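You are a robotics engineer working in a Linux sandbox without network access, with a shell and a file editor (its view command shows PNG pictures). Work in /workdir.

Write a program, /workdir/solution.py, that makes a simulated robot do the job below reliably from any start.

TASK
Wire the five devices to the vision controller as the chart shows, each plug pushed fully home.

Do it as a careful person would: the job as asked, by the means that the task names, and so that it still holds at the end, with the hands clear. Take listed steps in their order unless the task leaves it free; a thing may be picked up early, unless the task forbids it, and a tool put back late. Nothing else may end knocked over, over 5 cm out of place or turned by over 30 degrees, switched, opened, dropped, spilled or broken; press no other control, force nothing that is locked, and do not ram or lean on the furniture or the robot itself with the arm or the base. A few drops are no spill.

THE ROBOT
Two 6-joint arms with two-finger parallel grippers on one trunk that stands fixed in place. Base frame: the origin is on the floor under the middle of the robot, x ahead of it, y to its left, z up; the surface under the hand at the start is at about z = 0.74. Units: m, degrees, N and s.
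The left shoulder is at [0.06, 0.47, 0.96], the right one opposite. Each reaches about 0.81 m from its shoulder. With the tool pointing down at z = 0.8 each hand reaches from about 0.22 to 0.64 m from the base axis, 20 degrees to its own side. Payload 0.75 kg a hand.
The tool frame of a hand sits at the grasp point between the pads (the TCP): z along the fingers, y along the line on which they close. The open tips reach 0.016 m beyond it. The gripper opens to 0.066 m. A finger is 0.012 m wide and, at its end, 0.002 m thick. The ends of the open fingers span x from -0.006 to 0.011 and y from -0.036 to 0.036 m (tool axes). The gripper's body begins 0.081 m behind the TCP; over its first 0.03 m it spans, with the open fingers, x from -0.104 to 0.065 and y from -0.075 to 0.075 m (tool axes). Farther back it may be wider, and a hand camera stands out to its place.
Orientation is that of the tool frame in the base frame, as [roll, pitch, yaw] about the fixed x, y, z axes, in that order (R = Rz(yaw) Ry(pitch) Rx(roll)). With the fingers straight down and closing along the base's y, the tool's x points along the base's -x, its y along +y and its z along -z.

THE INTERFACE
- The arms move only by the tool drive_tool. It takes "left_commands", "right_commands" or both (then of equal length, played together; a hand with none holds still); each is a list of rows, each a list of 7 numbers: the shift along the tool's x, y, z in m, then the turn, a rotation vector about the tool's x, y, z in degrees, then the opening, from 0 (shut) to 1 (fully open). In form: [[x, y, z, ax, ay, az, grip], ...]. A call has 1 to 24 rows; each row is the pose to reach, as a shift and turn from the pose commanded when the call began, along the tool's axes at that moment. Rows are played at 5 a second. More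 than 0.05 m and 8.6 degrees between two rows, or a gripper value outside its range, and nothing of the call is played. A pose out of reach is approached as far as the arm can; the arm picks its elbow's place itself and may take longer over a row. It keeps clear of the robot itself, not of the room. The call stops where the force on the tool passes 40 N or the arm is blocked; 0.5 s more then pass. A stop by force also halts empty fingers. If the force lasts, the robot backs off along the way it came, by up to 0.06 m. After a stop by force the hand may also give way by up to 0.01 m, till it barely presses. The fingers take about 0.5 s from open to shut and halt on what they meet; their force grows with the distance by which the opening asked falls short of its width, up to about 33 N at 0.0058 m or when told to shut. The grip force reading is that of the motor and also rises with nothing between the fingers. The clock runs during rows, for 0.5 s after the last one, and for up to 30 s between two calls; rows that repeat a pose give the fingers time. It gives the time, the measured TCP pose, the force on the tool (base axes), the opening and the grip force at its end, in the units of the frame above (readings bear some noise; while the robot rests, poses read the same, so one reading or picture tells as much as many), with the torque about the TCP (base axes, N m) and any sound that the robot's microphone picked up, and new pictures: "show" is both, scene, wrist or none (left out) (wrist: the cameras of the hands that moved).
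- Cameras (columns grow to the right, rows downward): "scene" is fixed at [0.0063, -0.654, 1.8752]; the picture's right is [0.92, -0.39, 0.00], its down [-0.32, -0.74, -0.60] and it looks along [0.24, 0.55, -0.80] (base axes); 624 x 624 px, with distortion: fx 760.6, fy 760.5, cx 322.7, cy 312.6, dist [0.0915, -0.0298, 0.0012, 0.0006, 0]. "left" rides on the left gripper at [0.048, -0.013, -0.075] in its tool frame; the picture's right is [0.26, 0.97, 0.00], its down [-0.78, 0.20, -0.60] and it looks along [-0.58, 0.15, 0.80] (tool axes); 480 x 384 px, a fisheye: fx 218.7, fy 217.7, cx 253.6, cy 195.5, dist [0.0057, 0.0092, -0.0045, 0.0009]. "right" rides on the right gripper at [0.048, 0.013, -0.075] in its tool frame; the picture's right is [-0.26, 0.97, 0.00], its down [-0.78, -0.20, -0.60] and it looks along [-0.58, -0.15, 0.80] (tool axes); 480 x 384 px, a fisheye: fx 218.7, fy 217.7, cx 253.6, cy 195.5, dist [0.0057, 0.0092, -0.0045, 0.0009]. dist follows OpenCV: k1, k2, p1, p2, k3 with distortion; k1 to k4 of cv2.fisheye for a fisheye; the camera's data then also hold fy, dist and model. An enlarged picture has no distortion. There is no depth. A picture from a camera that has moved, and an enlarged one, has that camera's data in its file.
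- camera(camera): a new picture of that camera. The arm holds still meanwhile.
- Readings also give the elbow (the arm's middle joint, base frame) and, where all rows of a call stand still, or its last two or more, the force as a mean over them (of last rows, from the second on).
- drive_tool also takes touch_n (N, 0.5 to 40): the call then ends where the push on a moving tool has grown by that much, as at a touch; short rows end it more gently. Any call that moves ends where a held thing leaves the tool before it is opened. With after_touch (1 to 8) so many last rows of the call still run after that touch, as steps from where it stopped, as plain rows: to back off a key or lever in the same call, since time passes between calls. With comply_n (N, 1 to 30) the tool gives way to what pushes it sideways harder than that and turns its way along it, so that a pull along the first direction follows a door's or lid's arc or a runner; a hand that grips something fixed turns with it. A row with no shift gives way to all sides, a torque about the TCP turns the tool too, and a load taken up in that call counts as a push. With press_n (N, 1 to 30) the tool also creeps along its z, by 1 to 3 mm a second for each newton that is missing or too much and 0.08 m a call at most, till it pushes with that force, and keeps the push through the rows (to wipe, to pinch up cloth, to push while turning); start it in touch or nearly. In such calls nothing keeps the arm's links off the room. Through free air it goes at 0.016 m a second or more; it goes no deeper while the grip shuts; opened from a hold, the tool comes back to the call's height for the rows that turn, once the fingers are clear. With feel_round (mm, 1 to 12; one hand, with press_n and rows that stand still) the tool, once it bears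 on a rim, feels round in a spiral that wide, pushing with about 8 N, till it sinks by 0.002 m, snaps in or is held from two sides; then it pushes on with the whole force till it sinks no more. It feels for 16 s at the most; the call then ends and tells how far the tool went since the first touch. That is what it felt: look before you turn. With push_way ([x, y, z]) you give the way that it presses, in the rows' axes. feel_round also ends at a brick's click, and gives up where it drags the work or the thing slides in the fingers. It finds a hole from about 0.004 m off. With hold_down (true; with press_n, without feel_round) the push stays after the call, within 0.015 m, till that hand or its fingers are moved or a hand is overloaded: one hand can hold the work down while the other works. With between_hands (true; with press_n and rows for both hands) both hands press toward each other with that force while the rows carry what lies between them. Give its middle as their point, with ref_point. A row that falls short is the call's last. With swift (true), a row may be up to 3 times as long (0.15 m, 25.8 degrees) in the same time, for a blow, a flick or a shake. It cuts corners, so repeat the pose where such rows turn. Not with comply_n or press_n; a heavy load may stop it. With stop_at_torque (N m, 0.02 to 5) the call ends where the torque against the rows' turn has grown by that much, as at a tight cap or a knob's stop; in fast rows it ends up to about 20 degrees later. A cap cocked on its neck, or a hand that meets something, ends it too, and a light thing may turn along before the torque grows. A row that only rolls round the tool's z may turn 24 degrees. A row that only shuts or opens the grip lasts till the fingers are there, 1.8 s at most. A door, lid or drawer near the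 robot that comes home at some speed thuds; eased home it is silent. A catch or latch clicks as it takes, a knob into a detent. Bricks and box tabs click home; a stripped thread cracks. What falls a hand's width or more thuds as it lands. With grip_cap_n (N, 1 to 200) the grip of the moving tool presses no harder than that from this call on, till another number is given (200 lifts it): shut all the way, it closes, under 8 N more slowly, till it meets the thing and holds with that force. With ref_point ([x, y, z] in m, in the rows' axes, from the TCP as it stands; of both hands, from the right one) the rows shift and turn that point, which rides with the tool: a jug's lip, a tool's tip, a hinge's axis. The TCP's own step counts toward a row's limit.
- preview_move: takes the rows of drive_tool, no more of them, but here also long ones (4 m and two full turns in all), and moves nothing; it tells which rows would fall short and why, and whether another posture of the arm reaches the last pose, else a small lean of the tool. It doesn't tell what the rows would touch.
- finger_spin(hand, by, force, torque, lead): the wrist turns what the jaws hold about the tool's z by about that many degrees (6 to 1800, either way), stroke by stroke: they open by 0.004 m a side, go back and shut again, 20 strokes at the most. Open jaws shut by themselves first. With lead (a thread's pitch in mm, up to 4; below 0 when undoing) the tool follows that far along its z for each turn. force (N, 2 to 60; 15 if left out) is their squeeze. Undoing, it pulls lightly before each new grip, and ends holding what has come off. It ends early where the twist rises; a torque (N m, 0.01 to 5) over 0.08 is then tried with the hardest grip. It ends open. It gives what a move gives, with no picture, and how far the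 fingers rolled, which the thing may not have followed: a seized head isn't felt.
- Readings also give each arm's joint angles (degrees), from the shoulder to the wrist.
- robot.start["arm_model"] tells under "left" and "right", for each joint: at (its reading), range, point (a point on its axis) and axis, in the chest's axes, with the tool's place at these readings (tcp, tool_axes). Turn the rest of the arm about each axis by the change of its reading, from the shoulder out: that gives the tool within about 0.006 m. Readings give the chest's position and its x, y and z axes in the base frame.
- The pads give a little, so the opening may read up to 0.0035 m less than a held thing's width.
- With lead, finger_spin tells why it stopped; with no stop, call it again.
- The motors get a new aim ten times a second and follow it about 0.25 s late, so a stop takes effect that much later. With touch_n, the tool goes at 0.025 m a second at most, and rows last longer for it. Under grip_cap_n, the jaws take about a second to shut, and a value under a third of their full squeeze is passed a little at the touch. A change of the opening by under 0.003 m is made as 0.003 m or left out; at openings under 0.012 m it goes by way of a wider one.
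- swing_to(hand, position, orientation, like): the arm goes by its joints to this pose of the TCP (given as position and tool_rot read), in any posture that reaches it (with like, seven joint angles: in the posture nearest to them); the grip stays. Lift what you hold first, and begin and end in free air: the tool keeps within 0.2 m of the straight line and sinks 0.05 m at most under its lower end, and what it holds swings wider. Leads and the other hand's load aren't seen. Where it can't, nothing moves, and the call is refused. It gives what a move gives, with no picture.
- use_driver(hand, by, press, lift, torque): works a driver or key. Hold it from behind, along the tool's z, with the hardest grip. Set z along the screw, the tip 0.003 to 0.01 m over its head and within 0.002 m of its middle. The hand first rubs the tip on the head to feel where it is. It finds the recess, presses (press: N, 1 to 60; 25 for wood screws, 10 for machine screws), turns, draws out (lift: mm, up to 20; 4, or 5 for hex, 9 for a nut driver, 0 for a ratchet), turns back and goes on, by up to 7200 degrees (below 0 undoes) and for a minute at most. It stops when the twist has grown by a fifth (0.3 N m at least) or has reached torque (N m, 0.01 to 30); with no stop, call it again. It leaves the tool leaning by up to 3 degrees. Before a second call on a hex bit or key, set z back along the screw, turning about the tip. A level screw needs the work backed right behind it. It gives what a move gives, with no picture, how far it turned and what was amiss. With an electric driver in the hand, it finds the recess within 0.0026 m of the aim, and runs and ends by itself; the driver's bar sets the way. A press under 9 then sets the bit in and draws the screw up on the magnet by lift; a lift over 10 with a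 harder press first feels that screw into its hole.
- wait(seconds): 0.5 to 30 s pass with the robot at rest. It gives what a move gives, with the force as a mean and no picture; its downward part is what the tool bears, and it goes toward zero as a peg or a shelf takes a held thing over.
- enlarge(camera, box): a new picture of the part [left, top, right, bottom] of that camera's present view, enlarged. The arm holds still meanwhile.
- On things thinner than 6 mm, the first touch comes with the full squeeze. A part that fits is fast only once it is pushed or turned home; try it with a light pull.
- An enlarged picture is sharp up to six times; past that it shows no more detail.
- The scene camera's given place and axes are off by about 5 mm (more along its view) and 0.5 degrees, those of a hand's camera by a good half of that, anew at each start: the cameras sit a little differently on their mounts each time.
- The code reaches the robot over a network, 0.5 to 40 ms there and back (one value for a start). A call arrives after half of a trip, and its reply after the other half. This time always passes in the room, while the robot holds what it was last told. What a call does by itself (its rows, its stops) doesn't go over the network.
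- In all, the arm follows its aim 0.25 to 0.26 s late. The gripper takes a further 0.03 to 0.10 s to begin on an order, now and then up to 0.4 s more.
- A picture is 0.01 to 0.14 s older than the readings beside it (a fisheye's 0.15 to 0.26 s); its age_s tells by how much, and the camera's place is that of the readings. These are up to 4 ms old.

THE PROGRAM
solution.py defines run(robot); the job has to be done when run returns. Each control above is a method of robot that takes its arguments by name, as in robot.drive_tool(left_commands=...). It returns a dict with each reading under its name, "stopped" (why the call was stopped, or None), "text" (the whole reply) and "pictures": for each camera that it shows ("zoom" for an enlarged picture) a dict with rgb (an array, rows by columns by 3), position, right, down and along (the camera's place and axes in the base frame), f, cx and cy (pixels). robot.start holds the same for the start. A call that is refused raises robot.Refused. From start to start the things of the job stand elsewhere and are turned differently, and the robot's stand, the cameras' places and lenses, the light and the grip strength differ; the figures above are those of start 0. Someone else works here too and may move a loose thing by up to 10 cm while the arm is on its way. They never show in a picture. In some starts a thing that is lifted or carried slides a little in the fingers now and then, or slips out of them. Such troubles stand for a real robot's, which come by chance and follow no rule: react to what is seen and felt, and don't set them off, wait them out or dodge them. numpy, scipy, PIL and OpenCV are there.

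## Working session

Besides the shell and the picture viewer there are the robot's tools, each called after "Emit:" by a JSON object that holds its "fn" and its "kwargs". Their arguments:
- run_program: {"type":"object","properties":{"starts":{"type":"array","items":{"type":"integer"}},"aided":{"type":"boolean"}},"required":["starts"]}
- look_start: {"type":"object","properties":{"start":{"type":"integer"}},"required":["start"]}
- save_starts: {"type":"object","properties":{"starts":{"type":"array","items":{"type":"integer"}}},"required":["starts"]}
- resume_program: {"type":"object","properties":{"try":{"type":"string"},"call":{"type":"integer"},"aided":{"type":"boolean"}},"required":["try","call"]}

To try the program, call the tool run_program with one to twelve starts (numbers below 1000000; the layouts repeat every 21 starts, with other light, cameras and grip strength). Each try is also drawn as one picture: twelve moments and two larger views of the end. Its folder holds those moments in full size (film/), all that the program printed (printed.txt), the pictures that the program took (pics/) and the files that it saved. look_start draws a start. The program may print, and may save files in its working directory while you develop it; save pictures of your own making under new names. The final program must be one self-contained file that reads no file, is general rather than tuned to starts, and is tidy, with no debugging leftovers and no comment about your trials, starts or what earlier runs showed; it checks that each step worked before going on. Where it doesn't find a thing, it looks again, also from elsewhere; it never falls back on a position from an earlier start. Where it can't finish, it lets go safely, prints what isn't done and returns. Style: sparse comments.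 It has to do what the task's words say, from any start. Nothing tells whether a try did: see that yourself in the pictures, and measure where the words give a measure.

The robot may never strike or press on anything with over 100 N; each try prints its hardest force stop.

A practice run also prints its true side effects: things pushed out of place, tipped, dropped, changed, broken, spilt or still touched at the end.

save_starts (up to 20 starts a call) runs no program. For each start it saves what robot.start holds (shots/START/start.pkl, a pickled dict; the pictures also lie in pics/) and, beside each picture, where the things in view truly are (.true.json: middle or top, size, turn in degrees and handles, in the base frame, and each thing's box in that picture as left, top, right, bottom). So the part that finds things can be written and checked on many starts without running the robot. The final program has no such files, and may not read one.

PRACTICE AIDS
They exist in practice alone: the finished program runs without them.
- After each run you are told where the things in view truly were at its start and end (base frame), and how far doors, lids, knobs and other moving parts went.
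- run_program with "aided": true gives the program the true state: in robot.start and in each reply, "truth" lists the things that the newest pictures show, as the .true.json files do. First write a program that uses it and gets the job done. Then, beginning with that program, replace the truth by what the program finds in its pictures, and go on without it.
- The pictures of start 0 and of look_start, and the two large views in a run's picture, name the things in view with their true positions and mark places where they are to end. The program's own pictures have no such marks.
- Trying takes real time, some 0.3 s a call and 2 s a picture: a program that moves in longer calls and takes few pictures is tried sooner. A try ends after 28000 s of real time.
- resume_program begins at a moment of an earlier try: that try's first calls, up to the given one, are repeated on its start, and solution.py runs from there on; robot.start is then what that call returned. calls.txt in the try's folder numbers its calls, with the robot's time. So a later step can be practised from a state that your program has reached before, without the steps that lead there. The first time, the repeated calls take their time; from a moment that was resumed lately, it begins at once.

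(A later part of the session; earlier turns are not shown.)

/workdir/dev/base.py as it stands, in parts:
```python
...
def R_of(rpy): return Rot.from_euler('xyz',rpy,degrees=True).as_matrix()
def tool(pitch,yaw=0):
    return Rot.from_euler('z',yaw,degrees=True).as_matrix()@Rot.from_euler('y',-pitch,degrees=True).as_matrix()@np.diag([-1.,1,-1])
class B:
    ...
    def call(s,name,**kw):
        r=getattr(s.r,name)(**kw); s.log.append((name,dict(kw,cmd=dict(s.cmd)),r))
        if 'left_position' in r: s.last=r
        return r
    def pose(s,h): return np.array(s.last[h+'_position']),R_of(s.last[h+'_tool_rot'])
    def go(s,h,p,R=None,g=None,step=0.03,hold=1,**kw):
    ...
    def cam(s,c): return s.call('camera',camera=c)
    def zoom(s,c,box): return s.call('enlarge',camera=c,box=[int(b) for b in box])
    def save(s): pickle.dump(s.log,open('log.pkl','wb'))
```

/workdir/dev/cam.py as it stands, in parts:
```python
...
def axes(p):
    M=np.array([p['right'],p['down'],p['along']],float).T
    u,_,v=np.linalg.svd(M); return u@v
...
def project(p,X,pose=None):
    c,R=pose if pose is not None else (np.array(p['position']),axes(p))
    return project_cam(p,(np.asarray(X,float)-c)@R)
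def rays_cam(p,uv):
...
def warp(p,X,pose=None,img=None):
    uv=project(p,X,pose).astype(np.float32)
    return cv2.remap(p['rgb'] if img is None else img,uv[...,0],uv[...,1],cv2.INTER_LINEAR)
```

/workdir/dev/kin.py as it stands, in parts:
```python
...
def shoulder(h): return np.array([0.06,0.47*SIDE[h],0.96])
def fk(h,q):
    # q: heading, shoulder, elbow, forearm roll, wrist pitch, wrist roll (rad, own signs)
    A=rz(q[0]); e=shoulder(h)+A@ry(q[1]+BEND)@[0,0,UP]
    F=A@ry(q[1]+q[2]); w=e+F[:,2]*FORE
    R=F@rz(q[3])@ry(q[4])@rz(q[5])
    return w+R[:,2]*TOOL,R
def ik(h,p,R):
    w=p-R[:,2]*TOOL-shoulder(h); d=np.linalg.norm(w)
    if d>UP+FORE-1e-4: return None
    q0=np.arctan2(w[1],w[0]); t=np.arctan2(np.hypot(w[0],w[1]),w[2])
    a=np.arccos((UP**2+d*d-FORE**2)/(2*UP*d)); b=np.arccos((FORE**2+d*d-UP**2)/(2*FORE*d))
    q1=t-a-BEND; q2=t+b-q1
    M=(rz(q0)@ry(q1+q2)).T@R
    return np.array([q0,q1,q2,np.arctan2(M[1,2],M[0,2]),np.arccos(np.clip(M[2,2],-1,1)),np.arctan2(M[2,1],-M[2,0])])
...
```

```bash
cd /workdir; python3 - <<'E'
import sys; sys.path.insert(0,'dev')
import pickle
from kin import *; from base import *
np.set_printoptions(precision=2,suppress=True,linewidth=200)
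L=pickle.load(open(f'runs/007_start3/log.pkl','rb'))
h='right'; q0=np.degrees(ik(h,np.array([0.47,-0.06,0.80]),tool(30))); print(q0)
for n,k,r in L[3:58]:
    if n in('drive_tool','wait'):
        qc=np.degrees(ik(h,*k['cmd'][h])); j=np.array(r[h+'_joint angles'])[[0,1,3,4,5,6]]
        e=np.array(r[h+'_elbow'])-shoulder(h); qe=np.degrees([np.arctan2(e[1],e[0]),np.arctan2(np.hypot(e[0],e[1]),e[2])-BEND])
        p,R=fk(h,np.radians(j))
        print('%5.2f'%(qc-q0)[0],(j-q0)*[1,1,-1,1,1,1],qe-q0[:2],1000*(np.array(r[h+'_position'])-[0.47,-0.06,0.8]),1000*(p-r[h+'_position']),r['left_position'],r['left_tool_rot'])
E
```

```text
[ 52.9   45.75  75.07 -34.09  45.35  74.3 ]
 0.00 [-0.1  -0.25 -0.03  0.79  0.25 -0.6 ] [-0.14 -0.24] [-0.6 -0.7  1.5] [-0.24  0.15 -0.23] [0.3014, 0.3503, 1.0491] [-179.7, -0.3, 179.9]
 0.00 [-0.1  -0.25 -0.03  0.79  0.25 -0.6 ] [-0.14 -0.24] [-0.6 -0.5  1.5] [-0.24 -0.05 -0.23] [0.3013, 0.3503, 1.0491] [-179.7, -0.3, 179.9]
 0.15 [-0.1  -0.15 -0.03  0.69  0.25 -0.4 ] [-0.11 -0.11] [-0.5 -0.7  0.8] [-0.3  -0.14 -0.41] [0.3013, 0.3503, 1.049] [-179.6, -0.3, 179.9]
 0.30 [ 0.2  -0.05  0.07  0.49  0.25 -0.  ] [ 0.19 -0.07] [-2.3  1.6  0.2] [-0.06 -0.21 -0.02] [0.3013, 0.3504, 1.049] [-179.6, -0.3, 179.9]
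 0.45 [ 0.3   0.25  0.67  0.89  0.85 -0.2 ] [0.32 0.34] [-3.3  2.3 -0.9] [0.43 0.13 0.64] [0.3012, 0.3504, 1.049] [-179.6, -0.3, 179.9]
 0.60 [0.5  0.35 0.67 0.79 0.65 0.4 ] [0.44 0.43] [-4.   4.1 -0.6] [-0.11  0.12 -0.45] [0.3012, 0.3504, 1.0489] [-179.6, -0.3, 179.9]
 0.75 [0.6  0.35 0.67 0.99 0.85 0.4 ] [0.62 0.34] [-5.4  4.1 -1.9] [-0.02  0.3   0.52] [0.301, 0.3503, 1.0491] [-179.6, -0.3, 179.9]
 0.90 [0.8  0.45 0.67 0.99 0.85 0.5 ] [0.76 0.39] [-6.8  5.4 -2.5] [-0.23  0.18  0.12] [0.301, 0.3504, 1.0491] [-179.6, -0.3, 179.9]
 1.05 [0.9  0.75 0.87 1.09 1.15 0.7 ] [0.88 0.88] [-8.3  5.6 -4.5] [ 0.25 -0.02 -0.04] [0.301, 0.3504, 1.0491] [-179.6, -0.3, 179.9]
 1.20 [1.   1.05 1.17 1.29 1.35 0.5 ] [1.03 1.08] [-8.9  6.6 -6. ] [ 0.03 -0.17 -0.22] [0.3009, 0.3504, 1.0491] [-179.6, -0.3, 179.9]
 1.35 [1.1  1.05 1.17 1.69 1.35 0.8 ] [1.24 0.99] [-10.4   7.5  -6.4] [-0.05 -0.09 -0.29] [0.3009, 0.3504, 1.0491] [-179.6, -0.3, 179.9]
 1.50 [1.3  1.05 1.17 1.69 1.35 0.8 ] [1.24 0.99] [-11.5   8.5  -6.3] [-0.41  0.3  -0.39] [0.3009, 0.3504, 1.0491] [-179.6, -0.3, 179.9]
 1.35 [1.3  1.15 1.27 1.69 1.35 0.8 ] [1.24 0.99] [-11.5   8.5  -6.7] [-0.25  0.53 -0.44] [0.3008, 0.3505, 1.049] [-179.6, -0.3, 179.9]
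 1.20 [1.3  1.15 1.27 1.79 1.35 0.6 ] [1.24 0.99] [-11.6   8.6  -6.8] [-0.36  0.5  -0.46] [0.3008, 0.3505, 1.049] [-179.6, -0.3, 179.9]
 1.05 [1.1  1.15 1.27 1.19 1.35 0.8 ] [1.05 1.04] [-8.8  7.  -6.3] [-0.42  0.29 -0.25] [0.3008, 0.3505, 1.049] [-179.6, -0.3, 179.9]
 0.90 [0.9  1.15 1.27 1.29 1.25 0.7 ] [1.05 1.04] [-8.1  6.6 -6.4] [ 0.21 -0.31 -0.23] [0.3007, 0.3505, 1.049] [-179.6, -0.3, 179.9]
 0.75 [0.7  1.15 1.27 1.49 1.25 0.3 ] [0.69 1.03] [-7.   5.2 -6.4] [ 0.13 -0.17 -0.46] [0.3007, 0.3505, 1.049] [-179.6, -0.3, 179.9]
 0.60 [0.6  1.15 1.07 1.09 0.65 0.2 ] [0.69 1.03] [-5.6  5.7 -6.9] [ 0.14 -0.57 -0.32] [0.3007, 0.3505, 1.049] [-179.6, -0.3, 179.9]
 0.45 [0.5  1.15 0.97 1.09 0.65 0.2 ] [0.51 1.12] [-5.   4.6 -7.2] [-0.08 -0.63 -0.57] [0.3007, 0.3506, 1.0491] [-179.6, -0.3, 179.9]
 0.30 [ 0.3   1.15  0.97  1.09  0.65 -0.1 ] [0.4  1.03] [-3.9  2.8 -7.4] [ 0.26 -0.25 -0.37] [0.3007, 0.3506, 1.0491] [-179.6, -0.3, 179.9]
 0.15 [ 0.2   1.05  0.67  0.79  0.45 -0.1 ] [0.24 1.07] [-3.3  1.7 -8.4] [ 0.32 -0.54  0.43] [0.3006, 0.3506, 1.0491] [-179.6, -0.3, 179.9]
 0.00 [ 0.    1.05  0.67  0.79  0.45 -0.6 ] [0.08 1.04] [-1.8  0.  -8.3] [ 0.25 -0.27  0.33] [0.3006, 0.3506, 1.0491] [-179.6, -0.3, 179.9]
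-0.15 [-0.2   1.05  0.67  0.79  0.35 -0.8 ] [-0.23  1.02] [-0.2 -1.5 -8.1] [0.17 0.14 0.17] [0.3006, 0.3506, 1.0491] [-179.6, -0.3, 179.9]
-0.30 [-0.2   1.05  0.37 -0.01  0.15 -0.7 ] [-0.23  1.02] [ 1.  -2.5 -8.3] [-0.24 -0.11 -0.24] [0.3006, 0.3506, 1.0491] [-179.6, -0.3, 179.9]
-0.45 [-0.4   1.05  0.37 -0.01  0.05 -0.7 ] [-0.37  1.07] [ 2.6 -4.  -8.1] [-0.34  0.29 -0.4 ] [0.3006, 0.3506, 1.0491] [-179.6, -0.3, 179.9]
-0.60 [-0.5   1.05  0.37 -0.01  0.05 -1.  ] [-0.5   0.97] [ 3.1 -4.8 -8.1] [-0.13  0.37 -0.4 ] [0.3006, 0.3506, 1.0491] [-179.6, -0.3, 179.9]
-0.75 [-0.7   0.85 -0.03 -0.31 -0.45 -1.  ] [-0.69  0.85] [ 3.7 -5.9 -8.4] [0.67 0.14 0.29] [0.3006, 0.3507, 1.0491] [-179.6, -0.3, -180.0]
-0.90 [-0.8   0.75 -0.13 -0.31 -0.45 -1.2 ] [-0.78  0.67] [ 4.9 -6.4 -7.2] [ 0.   -0.31 -0.46] [0.3005, 0.3507, 1.0491] [-179.6, -0.3, -180.0]
-1.05 [-0.9   0.55 -0.13 -0.31 -0.45 -1.5 ] [-0.92  0.59] [ 6.1 -7.3 -6.1] [-0.14  0.32  0.44] [0.3005, 0.3507, 1.0491] [-179.6, -0.3, -180.0]
-1.20 [-1.2   0.25 -0.63 -0.41 -0.95 -1.6 ] [-1.11  0.19] [ 7.3 -8.9 -4.7] [ 0.15 -0.24 -0.37] [0.3005, 0.3507, 1.0492] [-179.6, -0.3, -180.0]
-1.35 [-1.2   0.15 -0.73 -0.51 -1.05 -1.8 ] [-1.11  0.19] [ 7.8 -9.6 -4.8] [-0.24  0.5   0.34] [0.3005, 0.3507, 1.0492] [-179.5, -0.3, -180.0]
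-1.50 [-1.5   0.05 -0.73 -0.51 -1.05 -2.2 ] [-1.42  0.17] [ 10.1 -11.3  -3.7] [-0.27  0.23  0.25] [0.3005, 0.3507, 1.0492] [-179.5, -0.3, -180.0]
-1.35 [-1.5   0.05 -0.73 -0.61 -1.05 -2.  ] [-1.56  0.06] [ 10.4 -11.3  -3.3] [-0.37  0.17 -0.04] [0.3005, 0.3507, 1.0492] [-179.5, -0.2, -180.0]
-1.20 [-1.3   0.05 -0.73 -0.71 -1.05 -1.7 ] [-1.22 -0.07] [  8.9 -10.   -2.9] [-0.06  0.26 -0.32] [0.3005, 0.3507, 1.0492] [-179.5, -0.2, -180.0]
-1.05 [-1.3   0.05 -0.73 -0.61 -1.05 -1.7 ] [-1.22 -0.07] [ 8.5 -9.7 -2.9] [ 0.14  0.03 -0.44] [0.3005, 0.3507, 1.0492] [-179.5, -0.2, -180.0]
-0.90 [-1.   -0.05 -0.73 -0.61 -1.05 -1.4 ] [-0.98 -0.08] [ 6.9 -7.9 -2.8] [-0.19  0.64  0.46] [0.3005, 0.3507, 1.0492] [-179.5, -0.2, -180.0]
-0.75 [-0.8  -0.05 -0.73 -0.61 -1.05 -1.2 ] [-0.98 -0.08] [ 5.4 -6.2 -2.7] [-0.1   0.39  0.36] [0.3005, 0.3507, 1.0493] [-179.5, -0.2, -180.0]
-0.60 [-0.7  -0.05 -0.43 -0.31 -0.15 -1.2 ] [-0.63 -0.05] [ 4.1 -6.9 -1.8] [0.2  0.36 0.35] [0.3003, 0.3509, 1.049] [-179.5, -0.2, -180.0]
-0.45 [-0.5  -0.05 -0.43 -0.31 -0.15 -0.9 ] [-0.63 -0.05] [ 3.4 -5.2 -1.7] [-0.51  0.1   0.25] [0.3003, 0.3509, 1.049] [-179.5, -0.2, -180.0]
-0.30 [-0.5  -0.05 -0.13  0.29 -0.15 -0.9 ] [-0.42 -0.07] [ 2.6 -3.7 -1.2] [0.1  0.37 0.7 ] [0.3003, 0.351, 1.049] [-179.5, -0.2, -180.0]
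-0.15 [-0.3  -0.05 -0.13  0.29 -0.15 -0.9 ] [-0.33  0.02] [ 1.3 -2.1 -0.7] [-0.03  0.21  0.2 ] [0.3003, 0.351, 1.049] [-179.5, -0.2, -180.0]
 0.00 [-0.1  -0.05 -0.03  0.29  0.25 -0.3 ] [-0.14 -0.08] [ 0.  -1.4 -0.6] [-0.14  0.06  0.46] [0.3003, 0.351, 1.049] [-179.5, -0.2, -180.0]
 0.00 [-0.1   0.05  0.17  0.29  0.35 -0.3 ] [-0.14 -0.08] [ 0.2 -1.1  0.3] [ 0.1   0.11 -0.38] [0.3003, 0.351, 1.049] [-179.5, -0.2, -180.0]
 0.00 [-0.1   0.05  0.17  0.29  0.35 -0.3 ] [-0.14 -0.08] [ 0.2 -0.9  0.4] [ 0.1  -0.09 -0.48] [0.3003, 0.351, 1.0491] [-179.5, -0.2, -180.0]
 1.00 [1.   0.55 0.67 1.19 1.25 0.6 ] [0.93 0.56] [-9.2  5.9 -3.3] [-0.21 -0.35 -0.5 ] [0.3003, 0.351, 1.0491] [-179.5, -0.2, -180.0]
-1.00 [-1.3   0.55 -0.13 -0.11 -0.65 -1.4 ] [-1.27  0.54] [ 8.4 -8.8 -5.4] [ 0.13 -0.28 -0.41] [0.3003, 0.351, 1.0491] [-179.5, -0.2, -180.0]
 1.00 [1.1  0.55 0.77 1.09 1.15 0.5 ] [1.08 0.61] [-9.4  6.7 -3.2] [-0.1   0.28  0.11] [0.3003, 0.351, 1.0491] [-179.5, -0.2, -180.0]
-1.00 [-1.3   0.45 -0.43 -0.21 -0.75 -1.4 ] [-1.3   0.41] [ 8.  -9.5 -6.1] [-0.07 -0.45 -0.19] [0.3003, 0.351, 1.0491] [-179.5, -0.2, -180.0]
 0.50 [0.5  0.35 0.27 0.69 0.75 0.1 ] [0.6  0.38] [-5.6  2.  -3.6] [ 0.26 -0.01  0.42] [0.3003, 0.351, 1.0491] [-179.5, -0.2, -180.0]
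-0.50 [-0.5   0.35  0.07 -0.01 -0.15 -0.4 ] [-0.51  0.36] [ 3.4 -3.3 -3. ] [-0.08 -0.22 -0.05] [0.3003, 0.351, 1.0492] [-179.5, -0.2, -180.0]
 0.00 [-0.1   0.35  0.07 -0.01  0.05 -0.2 ] [-0.18  0.38] [ 0.5 -1.6 -3.3] [-0.19  0.28  0.16] [0.3003, 0.351, 1.0492] [-179.5, -0.2, -180.0]
 0.00 [-0.1   0.35  0.07 -0.01  0.05 -0.1 ] [-0.18  0.38] [ 0.4 -1.4 -3.2] [-0.09  0.08  0.06] [0.3003, 0.351, 1.0492] [-179.5, -0.2, -180.0]
 0.00 [-0.1   0.35  0.17 -0.01  0.05 -0.1 ] [-0.18  0.38] [ 0.4 -1.2 -3. ] [0.26 0.34 0.41] [0.3002, 0.351, 1.0492] [-179.5, -0.2, -180.0]
 0.00 [-0.1   0.35  0.17 -0.01  0.15 -0.1 ] [-0.18  0.38] [ 0.4 -0.7 -2.5] [ 0.18 -0.5  -0.13] [0.3002, 0.3511, 1.0494] [-179.4, -0.1, -180.0]
```

```bash
cd /workdir; cat >> dev/base.py <<'E'
from kin import fk, ik
def goj(b,h,p,R,g=None,hold=2,**kw):
    q0=ik(h,*b.cmd[h]); q1=ik(h,np.array(p,float),R)
    if g is None: g=b.g[h]
    b.g[h]=g
    P0,R0=b.cmd[h]; P1,R1=fk(h,q1)
    n=int(max(1,np.ceil(np.degrees(abs(q1-q0).max())/4),np.ceil(np.linalg.norm(P1-P0)/0.025)))
    poses=[fk(h,q0+(q1-q0)*(i+1)/n) for i in range(n)]; poses+=[poses[-1]]*hold
    while poses:
        part,poses=poses[:24],poses[24:]; P0,R0=b.cmd[h]
        rows=[[float(v) for v in list(R0.T@(P-P0))+list(Rot.from_matrix(R0.T@Q).as_rotvec(degrees=True))+[g]] for P,Q in part]
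        b.cmd[h]=part[-1]
        r=b.call('drive_tool',**{h+'_commands':rows},**(kw if not poses else {}))
    e=np.linalg.norm(b.pose(h)[0]-b.cmd[h][0])
    if e>0.015 or r['stopped']: print('SHORT',h,p,e,r['stopped'])
    return r
E
cat > solution.py <<'E'
import sys; sys.path.insert(0,'/workdir/dev')
from base import *
from cam import *
def run(robot):
    b=B(robot)
    goj(b,'right',[0.3,-0.35,1.05],tool(0))
    goj(b,'left',[0.3,0.35,1.05],tool(0))
    sc=robot.start['pictures']['scene']; C=np.array(sc['position'])
    h='left' if C[1]>0 else 'right'; s=1 if h=='left' else -1
    P=np.array([0.42,0.10*s,0.90]); v=C-(P+[0,0,0.06]); v/=np.linalg.norm(v)
    z=np.array([0,0,-1.])+v*v[2]; z/=np.linalg.norm(z)
    for y,g in ((v*s,0.25),(np.cross(z,v),0.25),(np.cross(z,v),1.0)):
        R=np.c_[np.cross(y,z),y,z]
        r=b.call('swing_to',hand=h,position=list(P),orientation=list(Rot.from_matrix(R).as_euler('xyz',degrees=True)))
        b.cmd[h]=(P,R); b.go(h,P,g=g,hold=3)
        u,w=project(sc,P-z*0.07); b.zoom('scene',[u-100,w-100,u+100,w+100])
    b.call('swing_to',hand=h,position=[0.3,0.35*s,1.05],orientation=[180,0,180],like=[26,-17,0,110,0,87,26]); b.cmd[h]=(np.array([0.3,0.35*s,1.05]),tool(0))
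    c=[t for t in robot.start['truth'] if 'chart' in t['name']]
    cy=c[0]['centre'][1] if c else 0
    rng=np.random.default_rng(1)
    for h,ys in (('left',np.arange(cy+0.39,0.04,-0.04)),('right',np.arange(-0.04,cy-0.37,-0.04))):
        s=1 if h=='left' else -1
        for y in ys:
            while True:
                p=np.array([rng.uniform(0.40,0.48),y,rng.uniform(0.83,0.87)]); R=tool(rng.uniform(25,50),rng.uniform(-20,20)-s*10)
                q=ik(h,p,R)
                if q is not None and q[4]>0.2 and abs(q[5])<2.8 and abs(q[3])<2.5: break
            goj(b,h,p,R,hold=3); pic=b.cam(h)['pictures'][h]
            b.zoom(h,[150,60,350,260]); b.zoom(h,[190,100,310,220])
        goj(b,h,[0.3,0.35*s,1.05],tool(0))
    b.save()
E
```

```text
(no output)
```

Emit:
{"fn": "run_program", "kwargs": {"starts": [11,13], "aided": true}}

```text
start 11: the program ran to its end; ended at 80 s after 86 calls; force stops 1, the hardest at 40 N; side effects: none; picture: runs/008_start11/film.png
truly, at the start (base frame, m): green lead middle [0.263, -0.258, 0.743]; green plug middle [0.188, -0.088, 0.747], turned 17.0 degrees; green plug middle [0.232, -0.086, 0.747], turned 17.0 degrees; red lead middle [0.483, -0.301, 0.743]; red plug middle [0.451, -0.143, 0.746], turned 23.0 degrees; red plug middle [0.494, -0.137, 0.746], turned 23.0 degrees; yellow lead middle [0.338, 0.177, 0.743]; yellow plug middle [0.353, 0.017, 0.746], turned -166.0 degrees; yellow plug middle [0.393, 0.034, 0.746], turned -168.0 degrees; white lead middle [0.342, 0.235, 0.746]; white plug middle [0.404, 0.113, 0.747], turned -144.0 degrees; white plug middle [0.435, 0.144, 0.746], turned -145.0 degrees; blue lead middle [0.268, 0.169, 0.744]; blue plug middle [0.237, 0.007, 0.746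], turned 176.0 degrees; blue plug middle [0.281, 0.022, 0.746], turned 178.0 degrees
truly, at the end (base frame, m): green lead middle [0.263, -0.258, 0.743]; green plug middle [0.188, -0.088, 0.747], turned 17.0 degrees; green plug middle [0.232, -0.086, 0.747], turned 17.0 degrees; red lead middle [0.483, -0.301, 0.743]; red plug middle [0.451, -0.143, 0.746], turned 23.0 degrees; red plug middle [0.494, -0.137, 0.746], turned 23.0 degrees; yellow lead middle [0.338, 0.177, 0.743]; yellow plug middle [0.353, 0.017, 0.746], turned -166.0 degrees; yellow plug middle [0.393, 0.034, 0.746], turned -168.0 degrees; white lead middle [0.342, 0.235, 0.746]; white plug middle [0.404, 0.113, 0.747], turned -144.0 degrees; white plug middle [0.435, 0.144, 0.746], turned -145.0 degrees; blue lead middle [0.268, 0.169, 0.744]; blue plug middle [0.237, 0.007, 0.746], turned 176.0 degrees; blue plug middle [0.281, 0.022, 0.746], turned 178.0 degrees
SHORT left [0.44987918 0.31       0.86106732] 0.01511382271980133 None

start 13: the program crashed; ended at 6 s after 3 calls; force stops 0; side effects: none; picture: runs/008_start13/film.png
truly, at the start (base frame, m): green lead middle [0.271, -0.323, 0.743]; green plug middle [0.22, -0.144, 0.747], turned 9.0 degrees; green plug middle [0.264, -0.149, 0.747], turned 9.0 degrees; red lead middle [0.427, -0.309, 0.743]; red plug middle [0.396, -0.146, 0.746], turned 16.0 degrees; red plug middle [0.44, -0.146, 0.746], turned 16.0 degrees; yellow lead middle [0.227, 0.311, 0.743]; yellow plug middle [0.233, 0.148, 0.746], turned -170.0 degrees; yellow plug middle [0.272, 0.167, 0.746], turned -170.0 degrees; white lead middle [0.439, 0.121, 0.743]; white plug middle [0.408, -0.015, 0.746], turned 175.0 degrees; white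 plug middle [0.451, -0.006, 0.746], turned 175.0 degrees; blue lead middle [0.323, 0.319, 0.743]; blue plug middle [0.32, 0.157, 0.746], turned -174.0 degrees; blue plug middle [0.36, 0.174, 0.746], turned -174.0 degrees
truly, at the end (base frame, m): green lead middle [0.271, -0.323, 0.743]; green plug middle [0.22, -0.144, 0.747], turned 9.0 degrees; green plug middle [0.264, -0.149, 0.747], turned 9.0 degrees; red lead middle [0.427, -0.309, 0.743]; red plug middle [0.396, -0.146, 0.746], turned 16.0 degrees; red plug middle [0.44, -0.146, 0.746], turned 16.0 degrees; yellow lead middle [0.227, 0.311, 0.743]; yellow plug middle [0.233, 0.148, 0.746], turned -170.0 degrees; yellow plug middle [0.272, 0.167, 0.746], turned -170.0 degrees; white lead middle [0.439, 0.121, 0.743]; white plug middle [0.408, -0.015, 0.746], turned 175.0 degrees; white plug middle [0.451, -0.006, 0.746], turned 175.0 degrees; blue lead middle [0.323, 0.319, 0.743]; blue plug middle [0.32, 0.157, 0.746], turned -174.0 degrees; blue plug middle [0.36, 0.174, 0.746], turned -174.0 degrees
Traceback (most recent call last):
  File "solution.py", line 14, in run
    r=b.call('swing_to',hand=h,position=list(P),orientation=list(Rot.from_matrix(R).as_euler('xyz',degrees=True)))
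  File "/workdir/dev/base.py", line 12, in call
    r=getattr(s.r,name)(**kw); s.log.append((name,dict(kw,cmd=dict(s.cmd)),r))
Refused: it found no way there; nothing moved
```

```bash
cd /workdir; python3 - <<'E'
import sys; sys.path.insert(0,'dev')
import pickle
from cam import *; from base import *
L=pickle.load(open(f'runs/008_start11/log.pkl','rb'))
for i,(n,k,r) in enumerate(L):
    if r.get('stopped'): print(i,n,k.get('position'),r['stopped'],r['left_position'],r['left_tool_rot'],r['left_joint angles'],r['left_contact_force'])
ims=[]
for i,(n,k,r) in enumerate(L):
    if n=='enlarge' and k['camera']=='scene':
        rd=L[i-1][2]; p=np.array(rd['left_position']); R=R_of(rd['left_tool_rot']); pic=r['pictures']['zoom']
        a=R[:,0] if not ims else R[:,1]
        res=0.0005; U,W=np.meshgrid(np.arange(-0.14,0.14,res),np.arange(-0.22,0.04,res))
        im=warp(pic,p+U[...,None]*a+W[...,None]*R[:,2]); im=(255*(im/255)**0.5).astype(np.uint8)
        for t in np.arange(-0.14,0.141,0.02): x=int((t+0.14)/res); im[::3,min(x,559)]=(255,0,0) if abs(t)<1e-6 else (0,160,255)
        for t in np.arange(-0.22,0.041,0.02): x=int((t+0.22)/res); im[min(x,519),::3]=(255,0,0) if abs(t)<1e-6 else (0,160,255)
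        ims.append(im); print(R.T@(pic['position']-p))
cv2.imwrite('view/a.png',np.hstack(ims)[...,::-1])
E
```

```text
10 drive_tool None stopped in row 1 (left hand): the force on the tool passed its limit at 40 N (the readings are from after the stop); the commanded pose is now the measured one [0.4291, 0.0939, 0.902] [177.6, -26.5, 94.6] [51.7, 65.6, 0.0, 14.7, -18.9, 119.6, -40.9] [-6.1, 7.6, -2.3]
[-4.53886718e-04  8.51467298e-01 -1.10200790e-01]
[ 0.85135907  0.00334996 -0.10939511]
[ 0.8548687  -0.01242066 -0.0927417 ]
```

View /workdir/view/a.png

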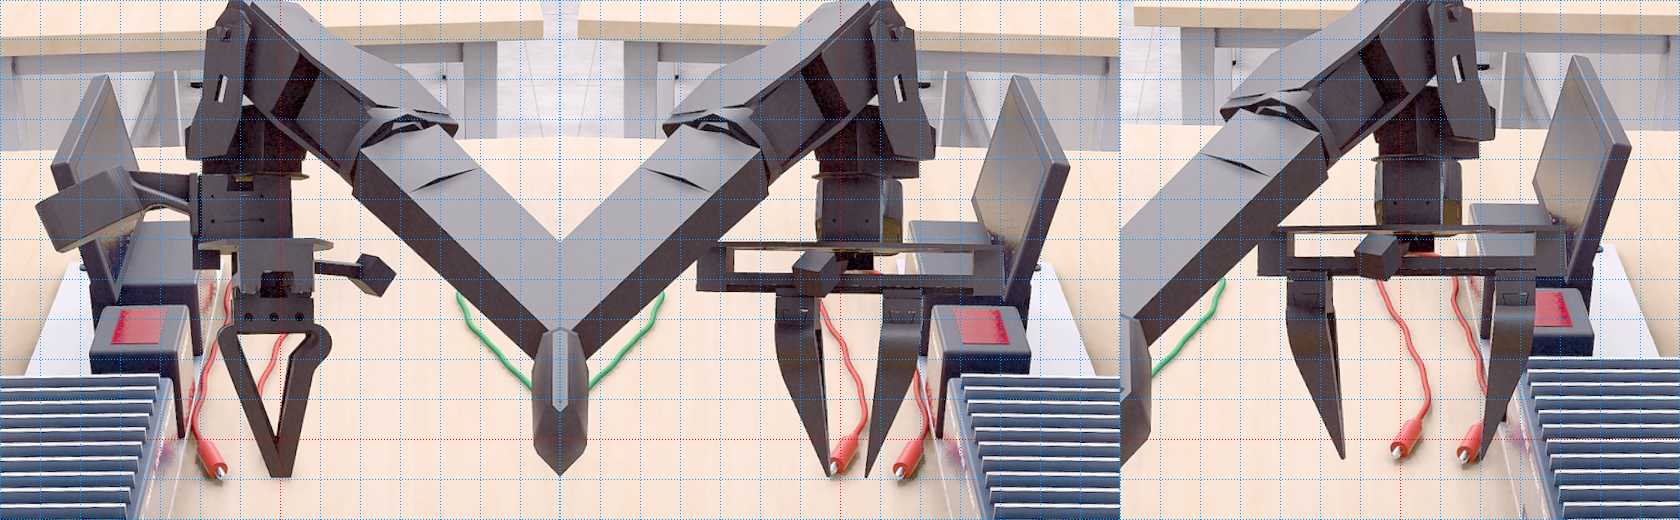

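```bash
cd /workdir; cat > dev/face.py <<'E'
import numpy as np, cv2
from cam import *
RES=0.0001
def skew(v): return np.array([[0,-v[2],v[1]],[v[2],0,-v[0]],[-v[1],v[0],0]])
def grid(y,z,ny,nz,res):
    Y,Z=np.meshgrid(y-np.arange(-ny,ny+1)*res,z-np.arange(-nz,nz+1)*res); return np.stack([0*Y,Y,Z],-1)
# groups: name -> (template image at RES, centre z of the template); centred in y
def tsample(T,dy,dz,ny,nz,res,blur):
    img,zc=T; h,w=img.shape
    k=round(max(blur,0.5*RES)/RES*2)/2
    key=(id(img),k)
    if key not in _c: _c[key]=(cv2.GaussianBlur(img,(0,0),k),img)
    G=grid(dy,dz,ny,nz,res)
    return cv2.remap(_c[key][0],((w-1)/2-G[...,1]/RES).astype(np.float32),((h-1)/2-(G[...,2]-zc)/RES).astype(np.float32),cv2.INTER_LINEAR)
_c={}
def gray(p):
    if 'g' not in p: p['g']=p['rgb'].astype(np.float32).mean(2)
    return p['g']
def inside(p,uv,m=2):
    h,w=p['rgb'].shape[:2]; return (uv[...,0]>m)&(uv[...,0]<w-1-m)&(uv[...,1]>m)&(uv[...,1]<h-1-m)
def match(p,pose,T,y0,dy,dz,hy,hz,search,maxpx=0.0009):
    X=np.array([0,y0+dy,dz]); v=(X-pose[0])@pose[1]
    if v[2]<0.55*np.linalg.norm(v) or -pose[0][0]<0.4*np.linalg.norm(v): return None
    uv=project(p,X+np.array([[0,0,0],[0,1e-3,0],[0,0,1e-3],[0,hy,hz],[0,-hy,hz],[0,hy,-hz],[0,-hy,-hz]]),pose)
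    if not inside(p,uv).all(): return None
    px=1e-3/np.sqrt(np.linalg.norm(uv[1]-uv[0])*np.linalg.norm(uv[2]-uv[0]))
    if px>maxpx: return None
    res=max(0.00015,0.6*px); ny,nz,n=int(hy/res),int(hz/res),int(search/res)+2
    t=tsample(T,dy,dz,ny,nz,res,max(0.00012,0.9*px))
    if t.std()<0.04: return None
    im=warp(p,grid(X[1],X[2],ny+n,nz+n,res),pose,gray(p))
    s=cv2.matchTemplate(im,t,cv2.TM_CCOEFF_NORMED); j,i=np.unravel_index(s.argmax(),s.shape)
    if min(i,j)==0 or max(i,j)==2*n: return None
    g=np.array([s[j,i+1]-s[j,i-1],s[j+1,i]-s[j-1,i]])/2; c=(s[j+1,i+1]+s[j-1,i-1]-s[j+1,i-1]-s[j-1,i+1])/4
    H=-np.array([[s[j,i+1]+s[j,i-1]-2*s[j,i],c],[c,s[j+1,i]+s[j-1,i]-2*s[j,i]]])
    if np.linalg.eigvalsh(H)[0]<1e-4: return None
    d=np.clip(np.linalg.solve(H,g),-1,1)+[i-n,j-n]
    Y=X-np.array([0,d[0],d[1]])*res; r=(Y-pose[0])@pose[1]
    return dict(X=X,ray=r/np.linalg.norm(r),score=float(s[j,i]),sig=max(0.00004,0.2*px)*(1+8*(1-s[j,i])),px=px)
def resid(pose,M):
    c,R=pose; X=np.array([m['X'] for m in M]); d=np.array([m['ray'] for m in M])@R.T
    return (c+d*(-c[0]/d[:,:1])-X)[:,1:]/np.array([m['sig'] for m in M])[:,None]
def bump(pose,d): return pose[0]+d[:3],Rot.from_rotvec(d[3:]).as_matrix()@pose[1]
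def solve(pose0,M,sp,sr,scales=(30,10,5,3,2,2,2)):
    d=np.zeros(6); W=np.diag(1/np.array([sp]*3+[sr]*3)**2)
    for sc in scales:
        e=resid(bump(pose0,d),M); w=np.repeat(1/(1+(e**2).sum(1)/sc**2)**(1 if sc>3 else 2),2)
        J=np.stack([(resid(bump(pose0,d+1e-6*k),M)-e).ravel()/1e-6 for k in np.eye(6)],1)
        H=J.T@(J*w[:,None]); d-=np.linalg.solve(H+W,J.T@(w*e.ravel())+W@d)
    return bump(pose0,d),H,np.linalg.norm(e,axis=1)
def patches(name):
    if name=='TITLE': return [(y,-0.024,0.005,0.0038) for y in np.arange(-0.036,0.037,0.008)]
    return [(y,0.0185,0.0045,0.0055) for y in np.arange(-0.015,0.0151,0.006)]+([(0,0,0.0055,0.0055)] if name in('LIGHT','TRIGGER') else [(y,0,0.0045,0.007) for y in(-0.006,0.006)])
def fit(pics,pose,TT,groups,searches=(0.003,0.0012),sp=0.01,sr=0.1):
    p0=pose
    for s in searches:
        M=[]
        for gi,(name,y0) in enumerate(groups):
            for pi,pa in enumerate(patches(name)):
                for p in pics[::-1]:
                    m=match(p,pose,TT[name],y0,*pa,s)
                    if m:
                        if m['score']>0.78: m['g']=gi; M.append(m)
                        break
        if len(M)<3: return None
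        pose,H,e=solve(p0,M,sp,sr,(100,30,10,5,3,2,2,2,2))
    return pose,H,e,M
def coarse(p,pose,TT,groups,reach=0.07):
    # similarity search of the whole label pattern
    res=0.0006; c,R=pose; ax=R@rays_cam(p,np.array([p['rgb'].shape[1]/2,p['rgb'].shape[0]/2])); yc=c[1]-c[0]*ax[1]/ax[0]
    ny,nz=int(0.11/res),int(0.075/res); best=[]
    g=gray(p); k=int(p['f']*0.025)|1; g=np.minimum(cv2.morphologyEx(g,cv2.MORPH_TOPHAT,np.ones((k,k),np.uint8)),90)*(cv2.morphologyEx(g,cv2.MORPH_OPEN,np.ones((k,k),np.uint8))<110)
    G0=grid(0,0,ny,nz,res)
    for sc in np.exp(np.arange(-0.24,0.25,0.04)):
        for a in np.radians(np.arange(-9,10,3)):
            A=sc*Rot.from_rotvec([a,0,0]).as_matrix(); im=warp(p,G0@A.T+[0,yc,0],pose,g.astype(np.float32))+np.random.default_rng(0).random(G0.shape[:2],np.float32)*8
            for name in TT:
                if name=='TITLE': continue
                s=cv2.matchTemplate(im,tsample(TT[name],0,0.0185,35,9,res,0.0005),cv2.TM_CCOEFF_NORMED); j,i=np.unravel_index(s.argmax(),s.shape)
                best.append((s[j,i],name,sc,a,A@G0[j+9,i+35]+[0,yc,0]))
    best.sort(key=lambda b:-b[0]); out=[]
    for s,name,sc,a,X in best[:8]:
        y0=min((y for n,y in groups if n==name),key=lambda y:abs(y-X[1]))
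        if abs(y0-X[1])>reach: continue
        Q=Rot.from_rotvec([-a,0,0]).as_matrix(); out.append((s,(Q@(c-X)/sc+[0,y0,0.0185],Q@R)))
    return out
E
cat > dev/tpl0.py <<'E'
import sys; sys.path.insert(0,'dev')
import pickle
from face import *
V,X=pickle.load(open('dev/ba1.pkl','rb'))
# rig frame from the first adjustment
yaw=-0.0131; Rr=Rot.from_rotvec([0.0035,0.0131,yaw]).as_matrix(); O=np.array([0.5176+0.0131*0.053,0.053,0.7803]); S=1.008
TT={}
for name,y0,a in (('NETWORK',0.1125,6),('CAMERA',0.384,0),('LIGHT',0.0225,16),('TRIGGER',0.1923,4),('READER',-0.0675,18),('MONITOR',-0.1125,18),('TITLE',0,15)):
    if name=='CAMERA': y0,a=0.384,1
    if name=='LIGHT': y0,a=0.2867,2
    v=V[a]; pose=(Rr.T@(v['pose'][0]-O)*S,Rr.T@v['pose'][1]); zc=-0.024 if name=='TITLE' else 0.009
    ny,nz=(430,60) if name=='TITLE' else (225,185)
    im=warp(v['pics'][1],grid(y0,zc,ny,nz,RES),pose,gray(v['pics'][1])); im=cv2.morphologyEx(im,cv2.MORPH_TOPHAT,np.ones((35,35),np.uint8)); im=np.clip((im-8)/(np.percentile(im,98)-8),0,1).astype(np.float32)
    TT[name]=(im,zc)
pickle.dump(TT,open('dev/tpl0.pkl','wb'))
cv2.imwrite('view/a.png',255*np.vstack([np.hstack([TT[k][0] for k in list(TT)[:3]]),np.hstack([TT[k][0] for k in list(TT)[3:6]]),np.pad(TT['TITLE'][0],((0,0),(0,1353-861)))])[::2,::2])
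E
python3 dev/tpl0.py
```

```text
[ WARN:0@1.077] global loadsave.cpp:1063 imwrite_ Unsupported depth image for selected encoder is fallbacked to CV_8U.
```

View /workdir/view/a.png

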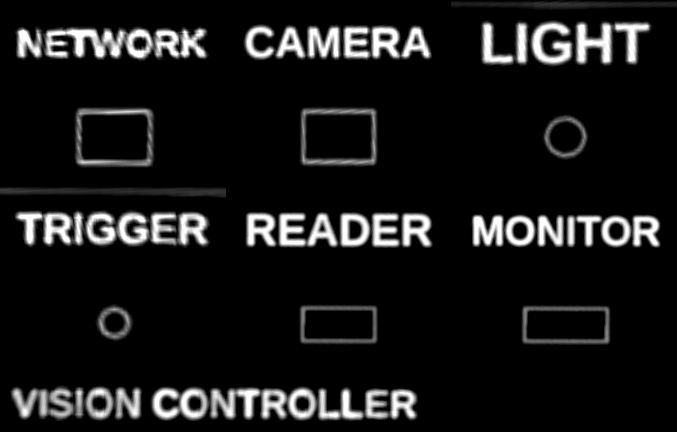

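```bash
cd /workdir; cat > dev/fitall.py <<'E'
import sys; sys.path.insert(0,'dev')
import pickle
from face import *
np.set_printoptions(precision=2,suppress=True,linewidth=200)
TT=pickle.load(open('dev/tpl0.pkl','rb'))
groups=[('CAMERA',0.384),('LIGHT',0.2867),('TRIGGER',0.1923),('NETWORK',0.1125),('CAMERA',0.0675),('LIGHT',0.0225),('TRIGGER',-0.0225),('READER',-0.0675),('MONITOR',-0.1125),('READER',-0.2),('MONITOR',-0.341),('TITLE',0.0)]
def views(run):
    L=pickle.load(open(f'runs/{run}/log.pkl','rb')); V=[]
    for i,(n,k,r) in enumerate(L):
        if n=='camera' and k['camera']!='scene':
            pics=[r['pictures'][k['camera']]]; j=i+1
            while j<len(L) and L[j][0]=='enlarge': pics.append(L[j][2]['pictures']['zoom']); j+=1
            rd=[x[2] for x in L[:i] if 'left_position' in x[2]][-1]
            V.append(dict(run=run,h=k['camera'],pics=pics,rd={a:b for a,b in rd.items() if a not in('pictures','truth')},cmd=k['cmd'][k['camera']]))
    return V
if __name__=='__main__':
  out=[]
  for run,O in (('005_start0',(0.52,0.053)),('008_start11',(0.53,0.0)),('004_start1',(0.52,0.06)),('004_start2',(0.53,0.0)),('004_start3',(0.54,-0.03)),('004_start4',(0.54,-0.07)),('004_start5',(0.52,-0.07)),('004_start6',(0.53,-0.04))):
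    for v in views(run):
        p=v['pics'][1]; pose=(np.array(p['position'])-[O[0],O[1],0.78],axes(p)); best=None
        for s,h in coarse(p,pose,TT,groups,0.1)[:5]:
            f=fit(v['pics'][:2],h,TT,groups,(0.005,0.003,0.0012),0.02,0.2)
            if f and (best is None or (f[2]<3).sum()>(best[2]<3).sum()): best=f
            if best and (best[2]<3).sum()>14: break
        if best is None or (best[2]<3).sum()<7: print(run,v['h'],'fail'); continue
        v['pose']=best[0]; out.append(v)
        print(run,v['h'][0],(best[2]<3).sum(),len(best[2]),np.median(best[2]).round(2),1000*(best[0][0]-pose[0]),Rot.from_matrix(best[0][1]@pose[1].T).as_rotvec(degrees=True),sorted({m['g'] for m in best[3]}))
  for v in out:
      for p in v['pics']: p.pop('g',None)
  pickle.dump(out,open('dev/views.pkl','wb'))
E
time python3 dev/fitall.py
```

```text
005_start0 l 13 13 0.1 [-2.47  2.78 -4.28] [ 0.27 -0.64 -1.95] [0, 1]
005_start0 l 17 17 0.08 [-2.61  3.66 -2.9 ] [ 0.06 -0.83 -1.76] [0, 1, 2]
005_start0 l 17 17 0.09 [-2.29  3.99 -2.68] [ 0.26 -0.9  -1.91] [0, 1, 2]
005_start0 l 16 16 0.13 [-3.34  3.61 -3.21] [ 0.17 -0.95 -1.66] [0, 1, 2, 3]
005_start0 l 20 20 0.15 [-7.06  1.15 -4.87] [ 0.01 -0.24 -1.8 ] [1, 2, 3]
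005_start0 l 23 23 0.21 [-5.55  0.55 -3.26] [-0.03 -0.42 -2.08] [1, 2, 3, 4, 11]
005_start0 l 23 23 0.42 [-5.29  0.46 -5.34] [-0.32 -1.16 -1.61] [2, 3, 4]
005_start0 l 17 17 0.48 [-9.38  0.44 -6.05] [-0.23 -0.4  -1.78] [2, 3, 4]
005_start0 l 23 23 0.39 [-5.88  1.22 -3.7 ] [-0.29 -0.83 -2.03] [2, 3, 4, 5]
005_start0 l 11 11 0.25 [-15.1   -4.59  -5.32] [-0.48 -0.93 -0.49] [3, 4]
005_start0 left fail
005_start0 left fail
005_start0 left fail
005_start0 left fail
005_start0 r 30 36 0.72 [  7.61 -13.62   3.72] [-0.3   5.23 -2.75] [3, 4, 5, 6, 11]
005_start0 r 30 32 0.55 [ 10.98 -10.42   3.48] [-0.3   3.91 -4.64] [4, 5, 6, 7, 8, 11]
005_start0 r 39 43 0.91 [ 8.23 -9.32  2.08] [ 0.13  3.96 -4.06] [4, 5, 6, 7, 8, 11]
005_start0 r 23 24 0.29 [  9.29 -10.73   1.68] [-0.12  2.88 -5.09] [5, 6, 7, 8, 9, 11]
005_start0 r 27 31 1.74 [ 10.6  -14.4    1.03] [ 0.05  2.31 -4.98] [6, 7, 8, 9]
005_start0 r 22 25 1.42 [  7.94 -13.46   1.4 ] [-0.09  2.53 -4.64] [6, 7, 8, 9, 10]
005_start0 r 18 19 0.38 [  9.84 -14.79  -0.24] [ 0.08  1.35 -5.35] [7, 8, 9]
005_start0 r 8 8 0.08 [ 13.49 -17.93   1.95] [ 0.39  1.   -5.16] [9]
005_start0 r 14 16 1.56 [  3.87 -18.02  -0.13] [ 0.48  0.08 -4.8 ] [9, 10]
005_start0 r 14 14 0.52 [  8.52 -22.77  -0.08] [ 0.58 -0.64 -4.46] [9, 10]
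005_start0 r 8 8 0.15 [ 14.42 -21.71   0.63] [ 0.91 -1.57 -5.52] [10]
005_start0 r 8 8 0.13 [  9.64 -21.42  -0.18] [ 0.1  -0.13 -5.59] [10]
008_start11 l 8 8 0.16 [11.48  8.95 -3.53] [2.68 0.58 2.16] [0]
008_start11 l 15 15 0.26 [18.87  9.98 -3.06] [ 2.48 -1.02  2.25] [0, 1]
008_start11 l 16 16 0.19 [18.49  8.81 -3.82] [ 2.39 -1.75  2.22] [0, 1, 2]
008_start11 l 18 18 0.36 [17.73  8.71 -4.58] [ 2.44 -1.57  2.37] [0, 1, 2]
008_start11 l 18 18 0.13 [18.52  7.57 -4.48] [ 1.98 -2.54  2.17] [0, 1, 2]
008_start11 l 17 17 0.19 [12.26  9.21 -3.87] [2.73 0.3  1.65] [1, 2, 3, 4]
008_start11 l 17 17 0.5 [20.11  5.42 -5.06] [ 1.57 -2.71  2.58] [2, 3, 4]
008_start11 l 13 13 0.24 [19.52  4.79 -3.71] [ 2.03 -2.    2.42] [2, 3, 4, 11]
008_start11 l 22 22 0.62 [17.26  3.7  -2.62] [ 2.94 -0.04  2.75] [3, 4, 6, 11]
008_start11 r 32 32 0.39 [17.22 -7.87 -0.16] [ 1.01  3.28 -4.79] [5, 6, 7, 8, 11]
008_start11 r 32 34 0.79 [ 18.99 -10.76  -3.12] [ 1.37  1.91 -5.41] [5, 6, 7, 8, 9, 11]
008_start11 r 27 27 0.73 [ 19.86 -14.67  -2.22] [ 1.53  1.27 -5.9 ] [6, 7, 8, 9, 11]
008_start11 r 18 19 0.31 [ 19.19 -14.85  -2.92] [ 1.38  0.74 -5.98] [7, 8, 9]
008_start11 r 13 13 0.39 [ 19.3  -14.75  -2.44] [ 1.26  0.3  -6.67] [8, 9, 10]
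008_start11 r 11 11 0.37 [ 13.25 -22.09  -1.9 ] [ 1.87 -0.17 -4.95] [9, 10]
008_start11 r 8 8 0.13 [ 13.85 -20.19  -1.74] [ 1.53  1.19 -5.48] [10]
008_start11 r 9 9 0.35 [ 16.3  -23.4   -1.68] [ 2.22  0.24 -5.12] [9, 10]
008_start11 right fail
004_start1 l 14 14 0.13 [ 2.91 66.04 -0.38] [ 1.21 -0.66 -0.38] [0, 1, 2]
004_start1 l 26 26 0.76 [ 3.74 60.65  1.19] [ 1.08 -0.4  -0.09] [2, 3, 4, 5, 11]
004_start1 r 34 34 0.52 [ 4.96 53.97 -2.73] [-2.42  0.32  0.29] [5, 6, 7, 8, 9, 11]
004_start1 r 11 11 0.57 [ 3.98 50.96 -0.86] [-2.79  0.06 -0.26] [8, 9, 10]
004_start2 l 21 21 0.24 [ 22.21 -92.    -5.34] [ 0.91 -0.68  2.96] [0, 1, 2, 3]
004_start2 l 36 36 0.59 [ 23.42 -97.31  -1.82] [0.93 0.61 2.96] [2, 3, 4, 5, 6, 7, 11]
004_start2 r 21 21 0.08 [ -1.61 -98.79   0.99] [ 2.88  1.32 -0.66] [7, 8, 11]
004_start2 right fail
004_start3 l 15 15 0.2 [  5.13 -36.59  -0.18] [ 1.36 -1.95 -8.4 ] [0, 1]
004_start3 l 44 44 0.88 [  3.43 -42.75   2.01] [ 0.79 -3.42 -7.27] [2, 3, 4, 5, 6, 7, 11]
004_start3 r 31 31 0.54 [ 29.69 -35.2   -0.71] [ 0.83  1.81 -1.56] [5, 6, 7, 11]
004_start3 r 8 8 0.09 [ 28.03 -44.45   0.7 ] [ 1.44  1.43 -1.15] [9]
004_start4 l 14 14 0.09 [ 18.67 -75.42  -0.34] [-0.25 -1.39 -1.26] [0, 1, 2]
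004_start4 l 27 27 0.45 [ 19.07 -81.17   0.14] [-0.29 -1.99 -0.55] [3, 4, 6, 11]
004_start4 r 41 41 0.63 [ 21.03 -67.42  -7.53] [-2.72 -2.68  2.43] [3, 4, 5, 6, 7, 8, 11]
004_start4 r 17 17 1.08 [ 17.71 -70.73 -10.64] [-3.09 -3.39  2.89] [8, 9, 10]
004_start5 l 11 11 0.12 [  0.48 -59.41  -0.45] [ 1.29 -0.3  -0.85] [0, 1, 2]
004_start5 l 24 24 0.75 [  3.07 -64.63  -0.06] [ 1.59 -0.05 -0.49] [3, 4, 11]
004_start5 r 29 29 0.42 [ -4.29 -67.94   0.21] [-0.92 -0.5   2.31] [3, 5, 6, 7, 8, 11]
004_start5 r 8 8 0.17 [-6.46 56.21  0.55] [-0.47 -0.11  3.36] [7]
004_start6 l 14 14 0.17 [  7.48 -26.25   2.48] [0.29 0.43 1.52] [0, 1, 2]
004_start6 l 25 25 0.43 [ 10.03 -31.16   2.67] [0.48 1.45 0.86] [1, 2, 3, 4, 11]
004_start6 r 33 33 0.43 [  6.28 -30.07  -0.97] [ 0.51 -1.4   2.31] [3, 4, 5, 6, 7, 11]
004_start6 r 10 10 0.5 [  4.56 -31.2   -2.93] [-0.08 -1.11  2.01] [9, 10]
real	2m38.137s
user	2m16.202s
sys	0m22.041s
```

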